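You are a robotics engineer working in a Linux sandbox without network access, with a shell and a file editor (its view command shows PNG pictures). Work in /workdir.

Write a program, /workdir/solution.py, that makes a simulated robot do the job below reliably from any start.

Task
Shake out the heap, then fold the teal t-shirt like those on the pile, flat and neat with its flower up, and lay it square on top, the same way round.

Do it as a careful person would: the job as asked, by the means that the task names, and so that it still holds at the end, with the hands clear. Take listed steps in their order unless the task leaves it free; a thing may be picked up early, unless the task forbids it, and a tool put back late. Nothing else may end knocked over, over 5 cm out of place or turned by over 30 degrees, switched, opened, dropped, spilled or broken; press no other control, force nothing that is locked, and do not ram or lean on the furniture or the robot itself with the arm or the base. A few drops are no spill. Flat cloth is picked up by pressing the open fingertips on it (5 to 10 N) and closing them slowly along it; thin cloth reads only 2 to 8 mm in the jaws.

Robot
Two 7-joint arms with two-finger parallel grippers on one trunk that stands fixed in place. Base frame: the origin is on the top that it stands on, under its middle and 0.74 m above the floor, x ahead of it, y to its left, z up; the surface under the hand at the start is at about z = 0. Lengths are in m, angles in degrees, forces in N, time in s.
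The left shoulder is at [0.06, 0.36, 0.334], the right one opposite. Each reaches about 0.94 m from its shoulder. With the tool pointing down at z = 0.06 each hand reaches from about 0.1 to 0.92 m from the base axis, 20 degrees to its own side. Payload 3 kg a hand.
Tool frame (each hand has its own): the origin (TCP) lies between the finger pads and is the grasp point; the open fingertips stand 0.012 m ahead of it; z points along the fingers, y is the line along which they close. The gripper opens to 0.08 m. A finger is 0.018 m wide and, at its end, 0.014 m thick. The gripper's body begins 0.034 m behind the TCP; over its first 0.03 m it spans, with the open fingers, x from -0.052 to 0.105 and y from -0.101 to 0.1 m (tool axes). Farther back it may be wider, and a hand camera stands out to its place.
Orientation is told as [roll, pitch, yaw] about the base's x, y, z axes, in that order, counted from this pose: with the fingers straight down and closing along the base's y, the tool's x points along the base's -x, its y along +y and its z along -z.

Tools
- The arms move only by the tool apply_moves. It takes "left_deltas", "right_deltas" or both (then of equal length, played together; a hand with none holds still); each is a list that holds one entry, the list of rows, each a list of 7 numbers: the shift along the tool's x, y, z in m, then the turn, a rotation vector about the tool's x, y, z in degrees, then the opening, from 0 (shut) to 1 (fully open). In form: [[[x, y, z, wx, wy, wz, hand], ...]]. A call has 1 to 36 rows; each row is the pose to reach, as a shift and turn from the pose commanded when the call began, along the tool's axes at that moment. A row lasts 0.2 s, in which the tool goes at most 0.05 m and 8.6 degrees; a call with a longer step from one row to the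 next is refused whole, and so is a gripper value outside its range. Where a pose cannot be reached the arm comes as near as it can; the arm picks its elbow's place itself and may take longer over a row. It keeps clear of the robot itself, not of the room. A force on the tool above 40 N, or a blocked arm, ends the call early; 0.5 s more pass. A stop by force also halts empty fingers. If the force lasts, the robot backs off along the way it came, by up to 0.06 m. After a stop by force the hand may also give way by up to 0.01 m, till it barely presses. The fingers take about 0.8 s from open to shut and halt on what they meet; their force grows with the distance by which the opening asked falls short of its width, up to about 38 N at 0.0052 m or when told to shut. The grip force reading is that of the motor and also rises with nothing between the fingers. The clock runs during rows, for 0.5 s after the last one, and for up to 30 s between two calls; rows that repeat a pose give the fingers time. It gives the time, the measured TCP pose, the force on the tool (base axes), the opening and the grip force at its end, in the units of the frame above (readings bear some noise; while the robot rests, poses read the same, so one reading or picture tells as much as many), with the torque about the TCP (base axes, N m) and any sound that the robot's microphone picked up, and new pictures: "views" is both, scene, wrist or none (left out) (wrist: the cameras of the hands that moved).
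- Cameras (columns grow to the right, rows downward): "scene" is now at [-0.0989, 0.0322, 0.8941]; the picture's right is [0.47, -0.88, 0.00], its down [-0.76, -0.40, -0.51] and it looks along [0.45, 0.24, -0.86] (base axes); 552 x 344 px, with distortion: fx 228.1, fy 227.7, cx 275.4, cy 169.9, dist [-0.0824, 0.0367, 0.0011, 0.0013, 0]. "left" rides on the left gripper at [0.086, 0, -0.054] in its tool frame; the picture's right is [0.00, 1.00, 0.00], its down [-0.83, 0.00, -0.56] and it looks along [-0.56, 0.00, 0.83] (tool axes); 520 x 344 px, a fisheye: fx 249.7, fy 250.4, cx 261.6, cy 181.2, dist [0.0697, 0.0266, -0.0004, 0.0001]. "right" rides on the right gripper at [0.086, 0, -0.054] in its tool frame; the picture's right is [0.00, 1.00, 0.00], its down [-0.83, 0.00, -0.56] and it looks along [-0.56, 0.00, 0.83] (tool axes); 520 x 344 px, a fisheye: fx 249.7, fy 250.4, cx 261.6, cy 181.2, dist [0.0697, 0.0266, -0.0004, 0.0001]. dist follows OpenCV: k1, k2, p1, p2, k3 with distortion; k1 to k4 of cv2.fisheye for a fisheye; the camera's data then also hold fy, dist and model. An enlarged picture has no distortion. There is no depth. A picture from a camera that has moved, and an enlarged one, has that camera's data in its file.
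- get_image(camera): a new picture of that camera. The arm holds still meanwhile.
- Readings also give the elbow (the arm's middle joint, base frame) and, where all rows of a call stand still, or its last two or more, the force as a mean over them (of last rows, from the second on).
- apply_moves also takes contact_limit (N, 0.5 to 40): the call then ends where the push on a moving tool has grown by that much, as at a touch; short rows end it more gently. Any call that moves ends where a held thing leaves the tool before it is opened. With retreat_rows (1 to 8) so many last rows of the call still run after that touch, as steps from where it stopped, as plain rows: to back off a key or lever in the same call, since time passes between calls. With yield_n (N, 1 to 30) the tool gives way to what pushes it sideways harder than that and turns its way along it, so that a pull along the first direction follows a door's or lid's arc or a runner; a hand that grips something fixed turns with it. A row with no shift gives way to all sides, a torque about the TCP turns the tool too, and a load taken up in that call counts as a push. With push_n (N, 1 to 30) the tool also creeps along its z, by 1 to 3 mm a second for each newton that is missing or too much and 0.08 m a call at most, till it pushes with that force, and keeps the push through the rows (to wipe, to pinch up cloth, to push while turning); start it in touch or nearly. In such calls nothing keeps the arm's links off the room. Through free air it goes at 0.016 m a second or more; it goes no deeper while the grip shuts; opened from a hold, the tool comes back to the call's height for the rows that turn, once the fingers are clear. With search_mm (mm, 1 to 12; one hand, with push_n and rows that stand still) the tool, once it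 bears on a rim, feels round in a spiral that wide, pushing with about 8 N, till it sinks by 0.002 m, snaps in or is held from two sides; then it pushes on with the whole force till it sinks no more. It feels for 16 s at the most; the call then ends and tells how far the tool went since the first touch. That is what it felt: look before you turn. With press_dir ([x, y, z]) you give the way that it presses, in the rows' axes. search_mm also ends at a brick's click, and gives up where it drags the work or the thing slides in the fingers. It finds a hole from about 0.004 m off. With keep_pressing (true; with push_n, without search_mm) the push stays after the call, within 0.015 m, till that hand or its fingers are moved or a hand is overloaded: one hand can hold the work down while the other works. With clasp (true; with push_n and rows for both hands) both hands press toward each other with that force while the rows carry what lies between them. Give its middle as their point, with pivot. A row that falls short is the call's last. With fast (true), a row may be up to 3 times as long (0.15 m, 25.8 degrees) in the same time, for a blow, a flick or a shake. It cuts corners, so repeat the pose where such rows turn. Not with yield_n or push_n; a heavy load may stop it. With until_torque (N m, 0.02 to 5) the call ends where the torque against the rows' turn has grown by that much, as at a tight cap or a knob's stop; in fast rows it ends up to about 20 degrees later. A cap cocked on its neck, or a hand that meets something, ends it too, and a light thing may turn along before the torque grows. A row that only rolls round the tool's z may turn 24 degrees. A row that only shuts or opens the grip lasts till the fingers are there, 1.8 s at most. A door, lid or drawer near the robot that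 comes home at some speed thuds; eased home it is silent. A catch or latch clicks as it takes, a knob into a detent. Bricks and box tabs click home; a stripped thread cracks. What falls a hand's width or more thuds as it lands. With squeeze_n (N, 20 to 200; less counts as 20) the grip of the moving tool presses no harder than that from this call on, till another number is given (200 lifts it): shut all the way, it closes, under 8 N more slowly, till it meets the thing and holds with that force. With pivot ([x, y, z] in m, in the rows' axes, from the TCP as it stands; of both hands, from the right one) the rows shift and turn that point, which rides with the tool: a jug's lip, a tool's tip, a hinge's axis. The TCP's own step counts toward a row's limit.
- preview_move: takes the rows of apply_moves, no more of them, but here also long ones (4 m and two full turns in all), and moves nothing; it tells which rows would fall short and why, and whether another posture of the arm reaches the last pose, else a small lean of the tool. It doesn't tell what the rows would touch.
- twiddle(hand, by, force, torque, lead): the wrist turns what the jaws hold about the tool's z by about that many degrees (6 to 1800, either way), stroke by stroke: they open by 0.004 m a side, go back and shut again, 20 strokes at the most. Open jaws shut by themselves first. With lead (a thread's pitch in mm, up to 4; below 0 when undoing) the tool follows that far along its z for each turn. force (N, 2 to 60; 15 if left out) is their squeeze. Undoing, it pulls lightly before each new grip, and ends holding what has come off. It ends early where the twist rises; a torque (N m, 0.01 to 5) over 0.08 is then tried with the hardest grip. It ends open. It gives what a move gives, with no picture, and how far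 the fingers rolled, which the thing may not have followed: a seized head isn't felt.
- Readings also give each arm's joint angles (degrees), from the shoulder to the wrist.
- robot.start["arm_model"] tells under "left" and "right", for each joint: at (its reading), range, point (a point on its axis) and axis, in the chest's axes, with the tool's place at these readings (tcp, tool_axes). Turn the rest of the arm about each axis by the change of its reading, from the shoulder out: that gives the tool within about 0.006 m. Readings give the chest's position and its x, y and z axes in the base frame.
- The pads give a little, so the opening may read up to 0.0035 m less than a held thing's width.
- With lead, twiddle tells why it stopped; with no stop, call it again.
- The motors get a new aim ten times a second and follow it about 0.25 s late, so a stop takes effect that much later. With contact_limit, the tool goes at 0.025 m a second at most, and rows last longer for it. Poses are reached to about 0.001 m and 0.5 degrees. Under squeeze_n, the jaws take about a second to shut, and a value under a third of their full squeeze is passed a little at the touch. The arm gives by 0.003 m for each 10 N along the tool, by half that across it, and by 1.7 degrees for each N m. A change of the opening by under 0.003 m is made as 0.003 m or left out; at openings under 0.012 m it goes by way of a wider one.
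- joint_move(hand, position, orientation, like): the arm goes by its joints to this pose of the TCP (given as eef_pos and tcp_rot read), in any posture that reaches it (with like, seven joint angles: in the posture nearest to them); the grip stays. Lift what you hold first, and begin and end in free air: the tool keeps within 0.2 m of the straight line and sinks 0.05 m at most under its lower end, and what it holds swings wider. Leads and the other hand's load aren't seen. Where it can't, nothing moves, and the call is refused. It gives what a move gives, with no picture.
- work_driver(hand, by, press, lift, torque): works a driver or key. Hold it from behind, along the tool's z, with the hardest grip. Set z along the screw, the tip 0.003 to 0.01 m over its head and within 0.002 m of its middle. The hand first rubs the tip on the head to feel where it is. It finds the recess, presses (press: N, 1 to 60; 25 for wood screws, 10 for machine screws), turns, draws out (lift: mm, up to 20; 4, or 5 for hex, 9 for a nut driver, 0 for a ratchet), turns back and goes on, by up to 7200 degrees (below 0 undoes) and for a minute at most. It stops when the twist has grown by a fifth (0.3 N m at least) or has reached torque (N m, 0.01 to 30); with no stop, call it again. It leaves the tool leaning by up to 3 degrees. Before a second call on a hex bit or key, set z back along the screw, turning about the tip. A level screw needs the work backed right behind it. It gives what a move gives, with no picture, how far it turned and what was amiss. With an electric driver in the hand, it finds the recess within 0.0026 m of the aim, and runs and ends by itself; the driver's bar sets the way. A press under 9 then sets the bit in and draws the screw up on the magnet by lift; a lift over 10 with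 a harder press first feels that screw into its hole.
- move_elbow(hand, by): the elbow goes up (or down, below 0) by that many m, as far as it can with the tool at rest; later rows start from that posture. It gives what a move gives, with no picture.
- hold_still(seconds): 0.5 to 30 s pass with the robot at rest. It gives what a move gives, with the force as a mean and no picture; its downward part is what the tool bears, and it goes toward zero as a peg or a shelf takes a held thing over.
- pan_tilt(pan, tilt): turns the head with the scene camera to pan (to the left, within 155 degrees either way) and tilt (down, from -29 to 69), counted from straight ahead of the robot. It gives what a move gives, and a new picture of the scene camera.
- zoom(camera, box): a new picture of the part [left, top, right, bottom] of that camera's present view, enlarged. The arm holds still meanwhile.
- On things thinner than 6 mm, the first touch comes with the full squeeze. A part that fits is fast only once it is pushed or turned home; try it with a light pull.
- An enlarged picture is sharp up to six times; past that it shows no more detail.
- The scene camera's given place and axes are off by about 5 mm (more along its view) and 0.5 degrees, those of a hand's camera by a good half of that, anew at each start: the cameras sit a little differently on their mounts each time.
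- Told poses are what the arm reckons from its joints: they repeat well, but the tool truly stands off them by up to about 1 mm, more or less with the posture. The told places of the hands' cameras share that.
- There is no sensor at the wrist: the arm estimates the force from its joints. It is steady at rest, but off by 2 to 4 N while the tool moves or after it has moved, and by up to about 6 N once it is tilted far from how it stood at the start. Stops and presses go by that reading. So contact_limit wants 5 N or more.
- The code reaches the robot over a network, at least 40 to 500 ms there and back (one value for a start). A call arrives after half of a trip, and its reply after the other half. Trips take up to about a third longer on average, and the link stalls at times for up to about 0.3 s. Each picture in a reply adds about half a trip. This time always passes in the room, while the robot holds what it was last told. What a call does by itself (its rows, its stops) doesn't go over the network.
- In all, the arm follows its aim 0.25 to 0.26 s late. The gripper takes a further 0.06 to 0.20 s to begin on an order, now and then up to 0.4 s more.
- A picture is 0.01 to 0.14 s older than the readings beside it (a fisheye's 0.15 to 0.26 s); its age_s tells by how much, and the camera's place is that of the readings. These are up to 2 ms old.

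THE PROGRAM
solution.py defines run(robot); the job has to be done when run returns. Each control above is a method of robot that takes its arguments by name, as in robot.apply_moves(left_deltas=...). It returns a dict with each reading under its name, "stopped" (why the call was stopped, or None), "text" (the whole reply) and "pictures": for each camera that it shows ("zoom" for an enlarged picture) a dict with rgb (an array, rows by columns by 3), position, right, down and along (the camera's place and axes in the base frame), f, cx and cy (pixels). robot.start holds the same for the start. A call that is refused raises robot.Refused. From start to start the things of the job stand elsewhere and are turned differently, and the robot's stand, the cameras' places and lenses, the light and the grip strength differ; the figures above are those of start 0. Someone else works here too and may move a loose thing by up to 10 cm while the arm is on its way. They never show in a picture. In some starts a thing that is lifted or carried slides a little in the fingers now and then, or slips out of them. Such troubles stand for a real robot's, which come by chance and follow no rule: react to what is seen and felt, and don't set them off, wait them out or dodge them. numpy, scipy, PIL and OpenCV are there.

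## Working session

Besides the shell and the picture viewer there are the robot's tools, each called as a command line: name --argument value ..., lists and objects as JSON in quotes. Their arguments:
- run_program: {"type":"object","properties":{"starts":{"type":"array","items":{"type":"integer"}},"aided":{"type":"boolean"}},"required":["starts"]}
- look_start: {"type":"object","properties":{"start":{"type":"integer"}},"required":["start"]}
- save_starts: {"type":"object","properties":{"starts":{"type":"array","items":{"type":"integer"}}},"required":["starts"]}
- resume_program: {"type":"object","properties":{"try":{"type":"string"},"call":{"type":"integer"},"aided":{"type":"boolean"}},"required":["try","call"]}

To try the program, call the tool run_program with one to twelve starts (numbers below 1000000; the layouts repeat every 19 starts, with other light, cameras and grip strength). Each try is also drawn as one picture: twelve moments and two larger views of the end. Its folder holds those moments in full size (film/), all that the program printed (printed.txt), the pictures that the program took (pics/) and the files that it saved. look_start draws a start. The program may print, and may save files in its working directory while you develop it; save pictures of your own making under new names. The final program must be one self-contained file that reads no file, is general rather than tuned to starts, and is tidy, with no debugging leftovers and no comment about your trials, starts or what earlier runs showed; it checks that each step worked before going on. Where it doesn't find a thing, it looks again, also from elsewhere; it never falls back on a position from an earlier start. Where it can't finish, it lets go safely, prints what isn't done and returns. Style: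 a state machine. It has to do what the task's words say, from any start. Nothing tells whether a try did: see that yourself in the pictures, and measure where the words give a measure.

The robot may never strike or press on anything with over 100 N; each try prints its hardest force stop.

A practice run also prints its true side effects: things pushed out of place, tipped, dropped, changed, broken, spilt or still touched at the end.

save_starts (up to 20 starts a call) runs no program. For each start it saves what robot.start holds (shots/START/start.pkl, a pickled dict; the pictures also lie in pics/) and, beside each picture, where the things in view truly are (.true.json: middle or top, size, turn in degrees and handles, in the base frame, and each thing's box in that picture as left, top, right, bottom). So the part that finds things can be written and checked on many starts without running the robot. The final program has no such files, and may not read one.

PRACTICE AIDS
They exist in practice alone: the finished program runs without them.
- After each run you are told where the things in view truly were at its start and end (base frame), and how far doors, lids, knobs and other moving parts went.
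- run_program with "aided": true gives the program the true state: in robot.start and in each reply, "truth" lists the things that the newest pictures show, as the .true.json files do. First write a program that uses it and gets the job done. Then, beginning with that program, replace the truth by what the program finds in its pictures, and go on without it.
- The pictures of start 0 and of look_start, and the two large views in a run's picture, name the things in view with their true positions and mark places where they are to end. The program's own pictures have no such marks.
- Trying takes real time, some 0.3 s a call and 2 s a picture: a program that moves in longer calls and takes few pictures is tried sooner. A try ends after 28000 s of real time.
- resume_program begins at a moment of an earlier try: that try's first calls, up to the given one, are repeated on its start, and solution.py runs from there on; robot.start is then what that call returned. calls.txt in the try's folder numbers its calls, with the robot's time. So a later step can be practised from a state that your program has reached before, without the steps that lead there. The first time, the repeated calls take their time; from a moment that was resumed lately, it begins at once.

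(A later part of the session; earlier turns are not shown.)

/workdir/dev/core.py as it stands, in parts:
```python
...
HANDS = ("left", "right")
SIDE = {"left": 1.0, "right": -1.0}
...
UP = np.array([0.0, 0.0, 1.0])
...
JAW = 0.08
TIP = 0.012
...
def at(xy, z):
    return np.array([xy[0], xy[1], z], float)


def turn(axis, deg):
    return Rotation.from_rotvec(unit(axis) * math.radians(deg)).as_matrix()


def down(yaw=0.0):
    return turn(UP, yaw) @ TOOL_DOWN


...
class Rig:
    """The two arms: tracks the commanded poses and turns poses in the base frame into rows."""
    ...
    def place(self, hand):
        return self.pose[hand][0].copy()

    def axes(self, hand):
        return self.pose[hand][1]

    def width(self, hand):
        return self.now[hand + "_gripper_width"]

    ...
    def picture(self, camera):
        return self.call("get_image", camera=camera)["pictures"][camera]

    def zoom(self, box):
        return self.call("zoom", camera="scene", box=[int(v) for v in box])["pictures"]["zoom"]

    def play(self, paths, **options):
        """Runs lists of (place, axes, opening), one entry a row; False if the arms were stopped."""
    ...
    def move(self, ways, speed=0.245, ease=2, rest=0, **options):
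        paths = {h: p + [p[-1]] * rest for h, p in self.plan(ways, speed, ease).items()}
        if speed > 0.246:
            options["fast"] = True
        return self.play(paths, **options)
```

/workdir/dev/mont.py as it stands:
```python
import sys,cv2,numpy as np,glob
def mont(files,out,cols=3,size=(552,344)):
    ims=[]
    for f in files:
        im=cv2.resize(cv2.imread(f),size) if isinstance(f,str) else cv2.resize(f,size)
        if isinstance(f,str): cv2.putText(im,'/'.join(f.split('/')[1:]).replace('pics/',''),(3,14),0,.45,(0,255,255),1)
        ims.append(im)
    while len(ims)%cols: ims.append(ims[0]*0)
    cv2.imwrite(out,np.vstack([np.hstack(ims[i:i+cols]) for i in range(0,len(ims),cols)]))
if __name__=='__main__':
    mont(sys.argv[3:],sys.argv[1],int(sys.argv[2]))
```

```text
truly, at the start (base frame, m): teal t-shirt middle [0.209, -0.187, 0.035], its own corners (two of the hem, then the upper outer ends) [[0.216, -0.143, 0.001], [0.236, -0.193, 0.002], [0.219, -0.302, 0.001], [0.151, -0.147, 0.001]], the middle of its top edge [0.208, -0.216, 0.056], 18% lying open; folded teal t-shirt middle [0.246, 0.17, 0.031], turned -84.0 degrees; folded teal t-shirt middle [0.258, 0.178, 0.01], turned -86.0 degrees
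truly, at the end (base frame, m): teal t-shirt middle [0.443, -0.035, 0.531], its own corners (two of the hem, then the upper outer ends) [[0.441, -0.085, 0.741], [0.511, -0.043, 0.527], [0.408, 0.005, 0.3], [0.419, -0.059, 0.497]], the middle of its top edge [0.512, -0.034, 0.383], 11% lying open; folded teal t-shirt middle [0.246, 0.17, 0.031], turned -84.0 degrees; folded teal t-shirt middle [0.258, 0.178, 0.01], turned -86.0 degrees; purple cloth middle [0.517, 0.384, 0.016], its own corners [[0.483, 0.496, 0.001], [0.429, 0.361, 0.013], [0.491, 0.226, 0.022], [0.628, 0.407, 0.001]], 37% lying open
truly, parts that move: window handle turns from 0 (shut) to 90 (open) degrees: 0 at the start, 0 to 0 on the way, 0 at the end
 "top_z": 0.772, "lies_open": 0.11}
TIP 0.23118511803494324 None true 2 [0.409 0.004 0.3  ]
#20 TRUE {"own_corners": [[0.442, -0.085, 0.741], [0.512, -0.04, 0.527], [0.408, 0.005, 0.3], [0.421, -0.059, 0.496]], "neck": [0.513, -0.03, 0.383], "top_z": 0.772, "lies_open": 0.11}
#21 apply t=35.1 w=534 | l 0.543 0.117 0.176 F -2.0 1.8 -1.7 w 0.0800 q 21 44 -20 114 94 120 25
#21 TRUE {"own_corners": [[0.442, -0.085, 0.741], [0.511, -0.042, 0.527], [0.408, 0.005, 0.3], [0.419, -0.059, 0.496]], "neck": [0.512, -0.033, 0.383], "top_z": 0.772, "lies_open": 0.11}
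#22 apply t=36.4 w=549 | l 0.442 0.117 0.177 F 1.2 -0.2 0.1 w 0.0800 q 24 35 -21 132 89 118 14
#22 TRUE {"own_corners": [[0.442, -0.085, 0.741], [0.511, -0.043, 0.527], [0.408, 0.005, 0.3], [0.419, -0.059, 0.496]], "neck": [0.512, -0.034, 0.383], "top_z": 0.772, "lies_open": 0.11}
#23 TRUE {"own_corners": [[0.442, -0.085, 0.741], [0.511, -0.043, 0.527], [0.408, 0.004, 0.3], [0.419, -0.059, 0.497]], "neck": [0.512, -0.034, 0.383], "top_z": 0.772, "lies_open": 0.11}
TIP 0.22609728231200021 None true 2 [0.408 0.004 0.3  ]
#24 TRUE {"own_corners": [[0.442, -0.085, 0.741], [0.511, -0.043, 0.527], [0.407, 0.005, 0.3], [0.419, -0.059, 0.497]], "neck": [0.512, -0.034, 0.383], "top_z": 0.772, "lies_open": 0.11}
#25 apply t=38.1 w=564 | l 0.543 0.117 0.176 F -0.4 0.1 -0.3 w 0.0800 q 21 44 -20 114 94 120 25
#25 TRUE {"own_corners": [[0.442, -0.085, 0.741], [0.511, -0.043, 0.527], [0.407, 0.005, 0.3], [0.419, -0.059, 0.497]], "neck": [0.512, -0.034, 0.383], "top_z": 0.772, "lies_open": 0.11}
#26 apply t=39.4 w=574 | l 0.442 0.117 0.176 F 0.9 0.0 0.6 w 0.0800 q 24 35 -21 133 89 118 14
#26 TRUE {"own_corners": [[0.442, -0.085, 0.741], [0.511, -0.043, 0.527], [0.408, 0.004, 0.3], [0.419, -0.059, 0.497]], "neck": [0.512, -0.034, 0.383], "top_z": 0.772, "lies_open": 0.11}
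#27 TRUE {"own_corners": [[0.442, -0.085, 0.741], [0.511, -0.043, 0.527], [0.408, 0.004, 0.3], [0.419, -0.059, 0.496]], "neck": [0.512, -0.034, 0.383], "top_z": 0.772, "lies_open": 0.11}
TIP 0.22609728231200021 None true 2 [0.408 0.004 0.3  ]
Traceback (most recent call last):
  File "solution.py", line 345, in run
    L = regrasp(g, A, B, ax)
  File "solution.py", line 310, in regrasp
    raise RuntimeError('no grasp')
RuntimeError: no grasp

start 17: the program crashed; ended at 25 s after 18 calls; force stops 2, the hardest at 40 N; side effects: tee is still touched; picture: runs/006_start17/film.png
truly, at the start (base frame, m): teal t-shirt middle [0.112, 0.109, 0.032], its own corners (two of the hem, then the upper outer ends) [[0.033, 0.105, 0.001], [0.105, 0.114, 0.001], [0.161, 0.011, 0.001], [0.057, 0.186, 0.001]], the middle of its top edge [0.196, 0.087, 0.005], 20% lying open; window handle middle [0.679, -0.094, 0.587], turned to 0.0 degrees (shut 0.0, open 90.0); folded teal t-shirt middle [0.161, 0.569, 0.031], turned -98.0 degrees; purple cloth middle [0.418, 0.683, 0.016], its own corners [[0.383, 0.795, 0.001], [0.329, 0.661, 0.013], [0.391, 0.526, 0.022], [0.528, 0.707, 0.001]], 37% lying open; folded teal t-shirt middle [0.171, 0.565, 0.01], turned -100.0 degrees
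truly, at the end (base frame, m): teal t-shirt middle [0.361, -0.008, 0.531], its own corners (two of the hem, then the upper outer ends) [[0.311, -0.045, 0.471], [0.356, -0.038, 0.52], [0.395, -0.053, 0.46], [0.286, -0.024, 0.356]], the middle of its top edge [0.447, -0.005, 0.472], 12% lying open; window handle middle [0.679, -0.094, 0.587], turned to 0.0 degrees (shut 0.0, open 90.0)
truly, parts that move: window handle turns from 0 (shut) to 90 (open) degrees: 0 at the start, 0 to 0 on the way, 0 at the end
hand): the force on the tool passed its limit at 40 N (the readings are from after the stop); the commanded pose is now the measured one
#12 TRUE {"own_corners": [[0.311, -0.044, 0.472], [0.355, -0.038, 0.521], [0.395, -0.054, 0.462], [0.285, -0.023, 0.358]], "neck": [0.447, -0.005, 0.474], "top_z": 0.651, "lies_open": 0.12}
#13 apply t=21.7 w=330 | l 0.373 0.177 0.163 F -3.8 -1.7 6.6 w 0.0801 q -10 30 4 142 71 106 8 the left forearm leant on something, up to 23 N
#13 TRUE {"own_corners": [[0.311, -0.044, 0.472], [0.355, -0.037, 0.521], [0.395, -0.053, 0.461], [0.286, -0.023, 0.357]], "neck": [0.447, -0.005, 0.474], "top_z": 0.651, "lies_open": 0.12}
#14 TRUE {"own_corners": [[0.311, -0.044, 0.472], [0.355, -0.037, 0.521], [0.394, -0.053, 0.461], [0.285, -0.024, 0.357]], "neck": [0.447, -0.004, 0.474], "top_z": 0.651, "lies_open": 0.12}
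TIP 0.2135594862648995 None true 3 [ 0.285 -0.024  0.357]
#15 TRUE {"own_corners": [[0.311, -0.044, 0.472], [0.355, -0.037, 0.521], [0.394, -0.053, 0.461], [0.285, -0.024, 0.358]], "neck": [0.447, -0.003, 0.473], "top_z": 0.651, "lies_open": 0.12}
#16 apply t=24.2 w=379 | l 0.413 0.179 0.165 F -2.0 -1.2 6.5 w 0.0801 q -10 33 4 136 71 107 13 the left forearm leant on something, up to 146 N stopped in row 3 (left hand): the arm was blocked (forearm on something outside); the commanded pose is now the measured one
#16 TRUE {"own_corners": [[0.312, -0.045, 0.471], [0.355, -0.038, 0.52], [0.395, -0.053, 0.46], [0.285, -0.025, 0.356]], "neck": [0.447, -0.005, 0.472], "top_z": 0.65, "lies_open": 0.12}
#17 apply t=25.2 w=397 | l 0.372 0.177 0.164 F -3.0 -1.8 6.4 w 0.0801 q -10 30 4 142 70 106 8
#17 TRUE {"own_corners": [[0.312, -0.044, 0.471], [0.356, -0.038, 0.52], [0.395, -0.053, 0.46], [0.286, -0.024, 0.356]], "neck": [0.447, -0.005, 0.472], "top_z": 0.65, "lies_open": 0.13}
#18 TRUE {"own_corners": [[0.311, -0.045, 0.471], [0.356, -0.038, 0.52], [0.395, -0.054, 0.46], [0.286, -0.024, 0.356]], "neck": [0.447, -0.005, 0.472], "top_z": 0.65, "lies_open": 0.12}
TIP 0.2135594862648995 None true 3 [ 0.286 -0.024  0.356]
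Traceback (most recent call last):
  File "solution.py", line 340, in run
    L = regrasp(g, A, B, ax)
  File "solution.py", line 310, in regrasp
    raise RuntimeError('no grasp')
RuntimeError: no grasp
```

```bash
cd /workdir; python3 dev/mont.py pics/m.png 3 $(ls runs/006_start3/pics/*zoom.png | tail -5) $(ls runs/006_start0/pics/*left.png | tail -1) $(ls runs/006_start5/pics/*right.png | tail -1) $(ls runs/006_start6/pics/*zoom.png | tail -1) runs/006_start17/film/11*.png; grep -h "^TIP" -A1 runs/006_start{3,4,5,8,10,12}/printed.txt | grep -v None | grep TIP | cut -c1-200; grep -h -v TRUE runs/006_start3/printed.txt | cut -c1-170 | head -24
```

```text
TIP 0.3060525384337899 (array([ 0.3847545 , -0.07697047,  0.38064773]), array([ 0.38600635, -0.0753279 ,  0.40264773])) true 2 [ 0.392 -0.046  0.376]
TIP 0.25629510599765626 (array([ 0.38573991, -0.0208983 ,  0.3134233 ]), array([ 0.39941841, -0.01228011,  0.3354233 ])) true 0 [ 0.392 -0.039  0.308]
TIP 0.2966632456649799 (array([0.39015788, 0.02376743, 0.37747062]), array([0.40095922, 0.01263738, 0.39947062])) true 0 [0.403 0.022 0.386]
TIP 0.2697414001211491 (array([ 0.36592351, -0.02314841,  0.30813868]), array([ 0.36834171, -0.02328061,  0.33013868])) true 2 [0.356 0.007 0.306]
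TIP 0.3180509302753395 (array([ 0.42807114, -0.0738462 ,  0.35554524]), array([ 0.4211964 , -0.07196671,  0.37754524])) true 0 [ 0.444 -0.063  0.36 ]
TIP 0.29771216469334727 (array([ 0.30693328, -0.03443995,  0.38941962]), array([ 0.31576921, -0.03632642,  0.41141962])) true 3 [0.426 0.011 0.386]
TIP 0.2937206031058308 (array([ 0.41988879, -0.0602894 ,  0.30583595]), array([ 0.40430074, -0.05867047,  0.32783595])) true 0 [ 0.419 -0.061  0.306]
TIP 0.3287757041517795 (array([ 0.46163668, -0.03884876,  0.41321502]), array([ 0.46648135, -0.04509233,  0.43521502])) true 3 [ 0.386 -0.043  0.401]
TIP 0.3158663797323319 (array([ 0.45054604, -0.01860162,  0.40608537]), array([ 0.46249759, -0.02122514,  0.42808537])) true 0 [ 0.456 -0.041  0.403]
#1 apply t=2.4 w=2 | l 0.445 0.220 0.400 F 0.9 -0.7 0.7 w 0.0799 q 14 -27 5 136 2 71 -62 | r 0.236 0.061 0.220 F -0.3 -0.2 0.8 w 0.0799 q 48 -6 19 144 3 42 5
#2 pan_t t=3.8 w=4 | l 0.445 0.220 0.400 F 0.8 -0.7 0.7 w 0.0799 q 14 -27 5 136 2 71 -62 | r 0.236 0.061 0.220 F -0.3 0.0 0.8 w 0.0799 q 48 -6 19 144 3 42 5
#3 apply t=7.3 w=8 | l 0.505 0.241 0.350 F 4.5 -3.4 -1.0 w 0.0799 q -2 15 -11 127 78 121 38
#4 apply t=9.0 w=18 | r 0.221 0.091 0.055 F -1.2 1.0 0.5 w 0.0799 q 55 22 13 140 -15 20 21
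#5 apply t=14.6 w=112 | r 0.221 0.091 0.055 F -1.6 2.7 0.5 w 0.0047 q 55 22 13 140 -15 19 21
#6 apply t=18.1 w=188 | r 0.445 -0.000 0.620 F -1.7 0.9 -0.9 w 0.0043 q 35 1 8 74 -0 105 -17
#8 apply t=19.6 w=230 | l 0.542 0.177 0.256 F 3.9 -2.6 -0.9 w 0.0799 q 1 31 -6 119 82 116 31
#9 apply t=20.9 w=265 | l 0.442 0.177 0.256 F 5.5 -3.0 -0.3 w 0.0799 q 1 20 -7 138 78 114 22
TIP 0.3060525384337899 (array([ 0.3847545 , -0.07697047,  0.38064773]), array([ 0.38600635, -0.0753279 ,  0.40264773])) true 2 [ 0.392 -0.046  0.376]
#11 apply t=23.5 w=327 | l 0.385 -0.078 0.403 F 4.6 -2.4 -0.5 w 0.0799 q 20 -1 13 140 113 90 39
#12 apply t=25.1 w=364 | l 0.385 -0.078 0.403 F 4.0 -2.5 -0.8 w 0.0025 q 20 -1 13 140 113 90 39
#13 apply t=29.7 w=474 | l 0.445 -0.000 0.750 F 2.1 -2.1 -0.3 w 0.0025 q 10 -15 10 96 71 83 102 | r 0.445 -0.120 0.600 F -0.7 1.3 2.0 w 0.0043 q 25 -26 -15 127 74 86 78
#14 apply t=31.1 w=492 | r 0.445 -0.120 0.600 F -1.8 -1.0 2.8 w 0.0796 q 25 -26 -15 127 74 86 78
#15 apply t=33.8 w=513 | r 0.545 -0.200 0.280 F -1.7 0.6 2.6 w 0.0796 q 17 31 -27 119 87 125 32
#17 apply t=35.1 w=525 | r 0.543 -0.177 0.207 F -2.1 0.7 4.8 w 0.0796 q 18 41 -25 116 89 125 26
#18 apply t=36.4 w=534 | r 0.443 -0.177 0.206 F -0.2 0.9 4.3 w 0.0796 q 22 31 -27 134 82 122 15
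TIP 0.25629510599765626 (array([ 0.38573991, -0.0208983 ,  0.3134233 ]), array([ 0.39941841, -0.01228011,  0.3354233 ])) true 0 [ 0.392 -0.039  0.308]
#20 apply t=38.8 w=554 | r 0.399 -0.010 0.336 F -1.2 1.1 4.9 w 0.0796 q 36 4 -16 145 102 102 31
#21 apply t=40.6 w=573 | r 0.398 -0.009 0.337 F -0.6 0.1 4.0 w 0.0029 q 36 4 -16 145 102 101 32
L 0.4145766977857193
#22 apply t=43.7 w=607 | l 0.355 0.223 0.360 F 2.0 -2.5 -0.1 w 0.0025 q 0 -38 -4 158 52 82 59 | r 0.355 -0.222 0.360 F -1.1 2.0 2.7 w 0.0029 q 15 -40 -16 159 46 75 64
#24 apply t=47.4 w=657 | l 0.575 0.223 0.030 F 0.7 -1.5 0.2 w 0.0025 q 15 31 -1 127 51 26 57 | r 0.575 -0.222 0.030 F -0.4 0.6 2.5 w 0.0029 q 31 32 -16 126 61 32 51
HELD {'left': 2, 'right': 0} [np.float64(0.02474427777743342), np.float64(0.03660303555051732)]
#26 apply t=49.1 w=674 | r 0.576 -0.222 0.030 F -1.8 1.9 0.3 w 0.0482 q 31 32 -16 126 61 32 52
```

View /workdir/pics/m.png

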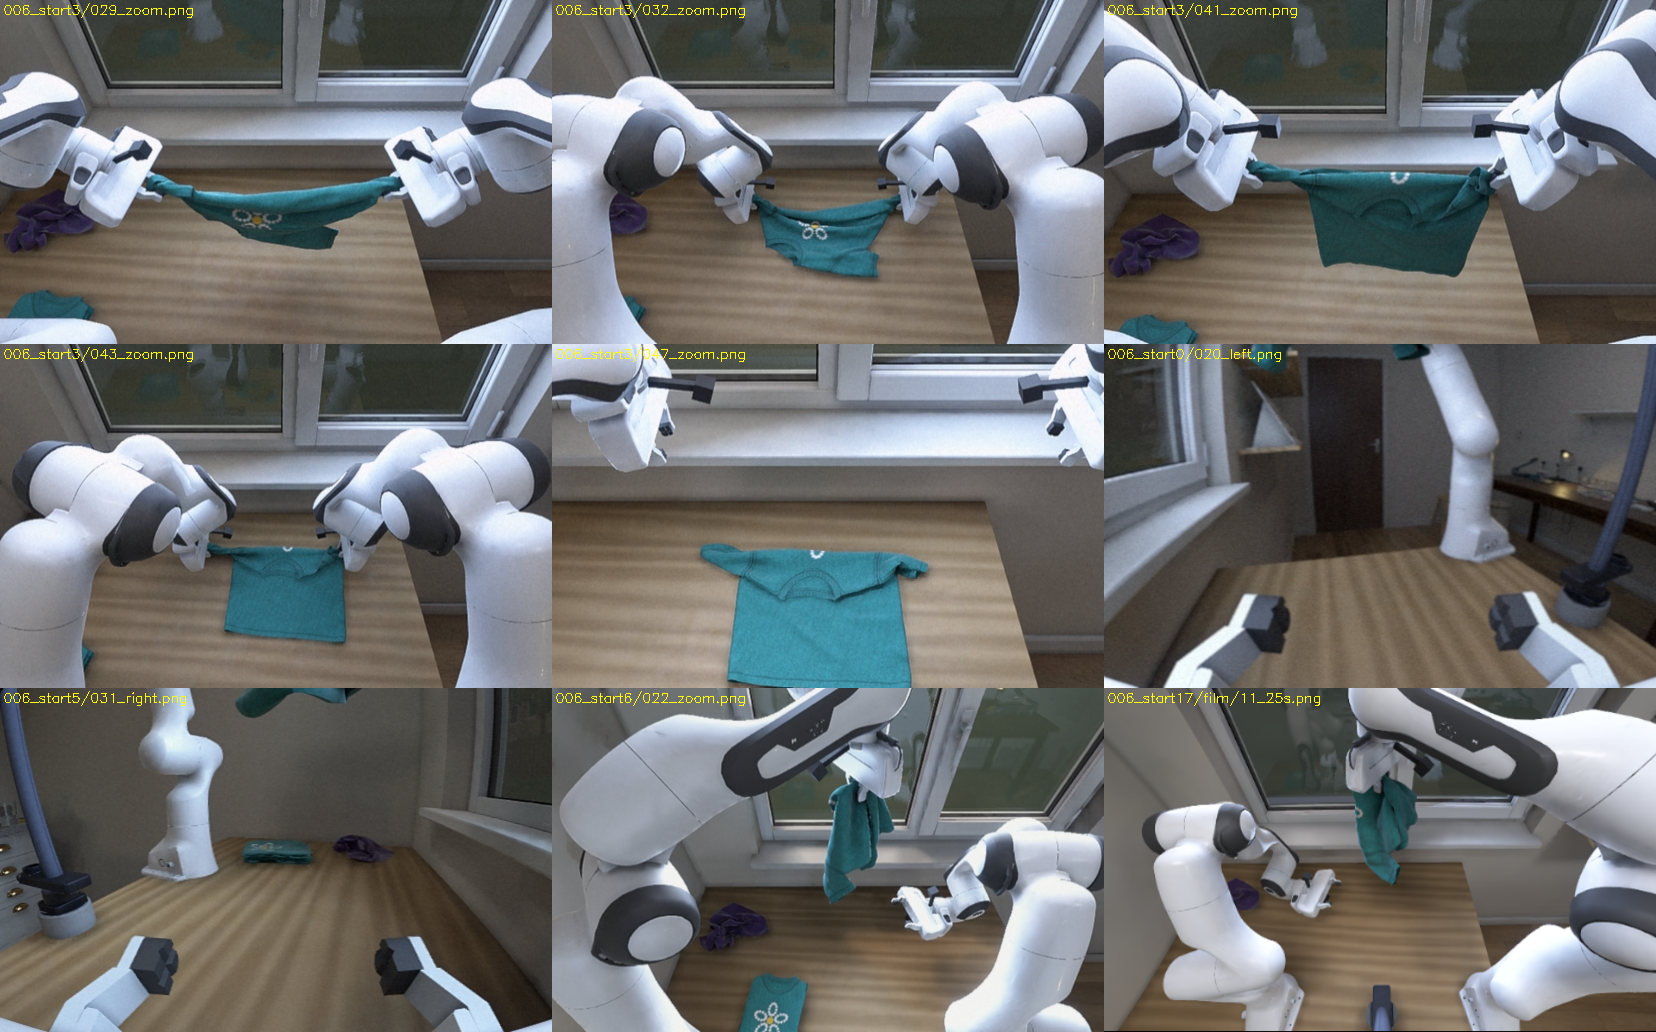

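```bash
cd /workdir; cat > dev/hook.py <<'E'


import time as _time, json as _json
_T0 = _time.time()
_call = Rig.call
TRUTH = {}
_LOG = open('log.txt', 'w')
def log(*a):
    print(*[np.round(x, 4).tolist() if isinstance(x, (np.ndarray, np.floating, float)) else x for x in a], file=_LOG, flush=True)
def _traced(self, tool, **o):
    r = _call(self, tool, **o)
    self.n = getattr(self, 'n', 0) + 1
    for t in r.get('truth') or []:
        TRUTH[t['name']] = t
    if 'left_eef_pos' in r:
        f = lambda v: ' '.join('%.3f' % x for x in v)
        g = lambda v: ' '.join('%.0f' % x for x in v)
        notes = [l[:150] for l in r['text'].split('\n') if any(w in l for w in ('leant', 'stopped', 'short', 'sound', 'thud', 'could not', 'near as', 'reach', 'slower', 'longer'))]
        n = len((o.get('left_deltas') or o.get('right_deltas') or [[]])[0])
        log('#%d %s n=%d t=%.1f w=%.0f' % (self.n, tool[:5], n, r['t'], _time.time() - _T0),
              *['| %s %s F %s w %.4f q %s' % (h[0], f(r[h + '_eef_pos']), ' '.join('%.1f' % x for x in r[h + '_contact_force']), r[h + '_gripper_width'], g(r[h + '_joint angles'])) for h in HANDS if h + '_deltas' in o or o.get('hand') == h], *(['!!'] + notes if notes else []))
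    t = [t for t in r.get('truth') or [] if t['name'] == 'teal t-shirt']
    if t and r.get('pictures'):
        log('#%d TRUE' % self.n, _json.dumps({k: t[0].get(k) for k in ('own_corners', 'neck', 'top_z', 'lies_open')}))
    return r
Rig.call = _traced
E
cat > dev/x.py <<'E'

def lean(yaw, tilt):
    """fingers down, closing across heading yaw; tilt>0 points the fingers toward the camera side"""
    return down(yaw) @ turn([0, 1, 0], tilt)

def pinch(g, spots, opening=0.04, press=0.0015, shift=None, force=None, n=5):
    o = opening / JAW
    zs = {h: TIP * -R[2, 2] + 0.009 * abs(R[2, 0]) for h, (xy, R) in spots.items()}
    g.move({h: [(at(xy, 0.05), R, o), (at(xy, zs[h] + 0.006), R, o)] for h, (xy, R) in spots.items()}, speed=0.2)
    paths = {}
    for h, (xy, R) in spots.items():
        s = np.zeros(2) if shift is None else shift[h]
        z = zs[h] - press if force is None else zs[h] + 0.002
        paths[h] = [(at(xy, zs[h] + 0.002), R, o), (at(xy, z), R, o), (at(xy, z), R, o)] + [(at(xy + s * min(1, k / n) + [0.0003 * (k % 2), 0], z), R, max(0, o * (1 - k / n))) for k in range(1, n + 3)]
    g.play(paths, **({} if force is None else {'push_n': force}))
    log('PINCH', [(h, g.width(h)) for h in spots])

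def away(g):
    g.move({h: [(g.place(h) + 0.07 * UP,), ([0.45, SIDE[h] * 0.38, 0.36], down(0))] for h in HANDS}, speed=0.35)

def look(g):
    p = g.zoom([150, 100, 400, 270]); return np.array(TRUTH['teal t-shirt']['own_corners'])
E
cat > dev/e5.py <<'E'

def run(robot):
    g = Rig(robot)
    q = look(g)
    C = {'left': q[1][:2], 'right': q[0][:2]}
    sp = {h: (C[h] + [0.015, -0.028 * SIDE[h]], lean(0, 15)) for h in HANDS}
    g.move({h: (at(sp[h][0] + [0.03, 0], 0.1), sp[h][1], 0.5) for h in HANDS}, speed=0.35, views='wrist')
    pinch(g, sp)
    g.picture('left'); look(g)
    w = np.linalg.norm(sp['left'][0] - sp['right'][0]) / 2
    P = lambda h, x, z: np.array([x, SIDE[h] * w, z])
    g.move({h: [(P(h, 0.42, 0.15),), (P(h, 0.55, 0.5), lean(0, 0))] for h in HANDS}, speed=0.24, ease=3, rest=2)
    g.zoom([76, 0, 476, 280])
    path = {h: [(P(h, 0.55, z), g.axes(h), 0.) for z in (0.57, 0.57, 0.48, 0.48, 0.57, 0.57, 0.48, 0.48, 0.5, 0.5)] for h in HANDS}
    g.play(path, fast=True)
    g.zoom([76, 0, 476, 280])
    g.move({h: [(P(h, 0.65, 0.46),), (P(h, 0.65, 0.43),), (P(h, 0.6, 0.36),), (P(h, 0.34, 0.09), lean(0, 20)), (P(h, 0.25, 0.025), lean(0, 25))] for h in HANDS}, speed=0.18, ease=3)
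    look(g)
    g.move({h: (None, None, 0.5) for h in HANDS}, ease=1)
    g.move({h: (g.place(h) + [0.02, 0, 0.05],) for h in HANDS})
    away(g); look(g)
    g.move({'left': ([0.55, 0.0, 0.33], lean(0, 34), 1.0)}, speed=0.35); g.picture('left')
    away(g)
E
cat dev/core.py dev/hook.py dev/x.py dev/e5.py > solution.py; python3 -c "import solution; print(solution.lean(0,15))"
```

```text
[[-0.96592583  0.         -0.25881905]
 [ 0.          1.          0.        ]
 [ 0.25881905  0.         -0.96592583]]
```

resume_program --try "006_start3" --call 36 --aided true

```text
start 3: the program ran to its end; ended at 103 s after 19 calls; force stops 1, the hardest at 40 N; side effects: none; picture: runs/007_start3/film.png
truly, at the start (base frame, m): teal t-shirt middle [0.206, 0.091, 0.032], its own corners (two of the hem, then the upper outer ends) [[0.285, 0.095, 0.001], [0.213, 0.086, 0.001], [0.157, 0.189, 0.001], [0.261, 0.014, 0.001]], the middle of its top edge [0.122, 0.113, 0.005], 21% lying open; purple cloth middle [0.518, 0.683, 0.016], its own corners [[0.483, 0.795, 0.001], [0.429, 0.661, 0.013], [0.491, 0.526, 0.022], [0.628, 0.707, 0.001]], 37% lying open; folded teal t-shirt middle [0.182, 0.556, 0.031], turned -100.0 degrees; folded teal t-shirt middle [0.192, 0.553, 0.01], turned -102.0 degrees
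truly, at the end (base frame, m): teal t-shirt middle [0.455, 0.004, 0.006], its own corners (two of the hem, then the upper outer ends) [[0.232, -0.133, 0.005], [0.24, 0.124, 0.002], [0.536, 0.152, 0.001], [0.52, -0.15, 0.001]], the middle of its top edge [0.651, 0.011, 0.002], 89% lying open
```

```bash
cd /workdir; ls; ls runs; ls runs/007_start3 runs/007_start3/pics; cat runs/007_start3/log.txt | cut -c1-260
```

```text
dev
log.txt
pics
runs
shots
solution.py
start0
tools_summ.py
002_start1
003_start6
004_start6
005_start0
005_start10
005_start3
005_start6
006_start0
006_start10
006_start11
006_start12
006_start17
006_start2
006_start3
006_start4
006_start5
006_start6
006_start7
006_start8
007_start3
runs/007_start3:
calls.txt
film
film.png
log.txt
pics
printed.txt
solution.py

runs/007_start3/pics:
048_zoom.json
048_zoom.png
049_zoom.json
049_zoom.png
050_left.json
050_left.png
050_right.json
050_right.png
054_left.json
054_left.png
055_zoom.json
055_zoom.png
058_zoom.json
058_zoom.png
060_zoom.json
060_zoom.png
063_zoom.json
063_zoom.png
068_zoom.json
068_zoom.png
070_left.json
070_left.png
#1 TRUE {"own_corners": [[0.296, -0.182, 0.002], [0.311, 0.136, 0.009], [0.589, 0.22, 0.008], [0.558, -0.222, 0.012]], "neck": [0.485, -0.006, 0.006], "top_z": 0.037, "lies_open": 0.67}
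#2 apply n=9 t=76.6 w=486 | l 0.356 0.108 0.100 F 0.3 -1.4 1.9 w 0.0400 q 72 8 -33 149 22 38 20 | r 0.341 -0.154 0.099 F -0.3 0.5 3.4 w 0.0403 q 57 2 -23 157 16 35 20
#2 TRUE {"own_corners": [[0.296, -0.182, 0.002], [0.311, 0.136, 0.009], [0.589, 0.22, 0.008], [0.558, -0.222, 0.012]], "neck": [0.485, -0.006, 0.006], "top_z": 0.037, "lies_open": 0.67}
#3 apply n=4 t=78.3 w=489 | l 0.326 0.108 0.020 F 0.8 -0.5 1.6 w 0.0400 q 70 22 -24 149 44 29 6 | r 0.312 -0.153 0.020 F -2.3 1.7 0.3 w 0.0403 q 58 17 -15 156 39 23 5
#4 apply n=10 t=80.3 w=500 | l 0.327 0.108 0.017 F 1.6 -0.9 1.7 w 0.0212 q 69 22 -22 149 45 28 5 | r 0.313 -0.154 0.016 F -3.7 0.5 9.8 w 0.0205 q 57 18 -14 156 41 22 3 !! stopped in row 5 (right hand): the force on the tool passed its limit at 40 N (the readin
PINCH [('left', 0.0212), ('right', 0.0205)]
#5 TRUE {"own_corners": [[0.296, -0.173, 0.002], [0.314, 0.13, 0.002], [0.589, 0.22, 0.008], [0.558, -0.222, 0.012]], "neck": [0.485, -0.006, 0.006], "top_z": 0.037, "lies_open": 0.67}
#6 TRUE {"own_corners": [[0.296, -0.174, 0.002], [0.313, 0.131, 0.002], [0.589, 0.22, 0.008], [0.558, -0.222, 0.012]], "neck": [0.485, -0.006, 0.006], "top_z": 0.037, "lies_open": 0.67}
#7 apply n=16 t=84.7 w=523 | l 0.550 0.130 0.499 F 0.0 -2.3 0.3 w 0.0022 q 66 -4 -39 98 -2 86 27 | r 0.549 -0.131 0.500 F -1.1 3.2 -2.2 w 0.0022 q 51 -4 -25 98 -1 86 26
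#8 TRUE {"own_corners": [[0.532, -0.128, 0.475], [0.545, 0.126, 0.47], [0.527, 0.15, 0.165], [0.522, -0.183, 0.183]], "neck": [0.571, 0.009, 0.104], "top_z": 0.498, "lies_open": 0.17}
#9 apply n=10 t=87.6 w=540 | l 0.550 0.130 0.499 F 0.0 -2.2 0.0 w 0.0022 q 68 -4 -42 98 -3 86 27 | r 0.550 -0.131 0.499 F -1.4 2.4 0.1 w 0.0022 q 47 -4 -21 98 -1 86 26
#10 TRUE {"own_corners": [[0.533, -0.128, 0.475], [0.546, 0.127, 0.469], [0.546, 0.133, 0.16], [0.526, -0.165, 0.176]], "neck": [0.58, 0.009, 0.103], "top_z": 0.498, "lies_open": 0.17}
#11 apply n=22 t=92.9 w=572 | l 0.250 0.131 0.024 F 0.7 -3.2 1.8 w 0.0022 q 73 17 -23 157 48 35 4 | r 0.250 -0.131 0.025 F 0.8 0.2 0.6 w 0.0022 q 54 15 -6 158 40 32 9
#12 TRUE {"own_corners": [[0.231, -0.134, 0.009], [0.24, 0.124, 0.002], [0.536, 0.152, 0.001], [0.521, -0.15, 0.001]], "neck": [0.651, 0.011, 0.002], "top_z": 0.036, "lies_open": 0.88}
#13 apply n=1 t=94.4 w=585 | l 0.250 0.131 0.024 F 0.5 -1.8 1.7 w 0.0403 q 73 17 -23 157 48 35 4 | r 0.250 -0.131 0.025 F 0.9 -1.3 0.5 w 0.0403 q 54 15 -6 158 40 32 9
#14 apply n=3 t=95.6 w=590 | l 0.270 0.131 0.074 F 1.0 -0.5 0.6 w 0.0403 q 73 6 -30 158 31 40 15 | r 0.270 -0.131 0.075 F -2.8 2.8 1.5 w 0.0403 q 53 5 -11 158 28 40 17
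#15 apply n=8 t=98.0 w=593 | l 0.451 0.380 0.360 F -0.1 -1.2 -0.1 w 0.0403 q 44 -38 -40 142 -25 71 18 | r 0.450 -0.379 0.359 F -0.3 -0.6 1.5 w 0.0403 q 28 -33 -27 143 -15 68 10
#16 TRUE {"own_corners": [[0.232, -0.133, 0.005], [0.24, 0.124, 0.002], [0.536, 0.152, 0.001], [0.52, -0.15, 0.001]], "neck": [0.651, 0.011, 0.002], "top_z": 0.036, "lies_open": 0.89}
#17 apply n=7 t=100.4 w=597 | l 0.549 -0.002 0.328 F 0.2 -0.8 2.5 w 0.0799 q 53 36 -33 72 31 110 22
#18 TRUE {"own_corners": [[0.232, -0.133, 0.005], [0.24, 0.124, 0.002], [0.536, 0.152, 0.001], [0.52, -0.15, 0.001]], "neck": [0.651, 0.011, 0.002], "top_z": 0.036, "lies_open": 0.89}
#19 apply n=8 t=102.9 w=601 | l 0.449 0.379 0.359 F 1.1 -0.8 0.7 w 0.0799 q 44 -39 -41 142 -26 71 20 | r 0.450 -0.380 0.359 F -1.5 0.3 0.3 w 0.0403 q 27 -33 -26 143 -15 68 10
```

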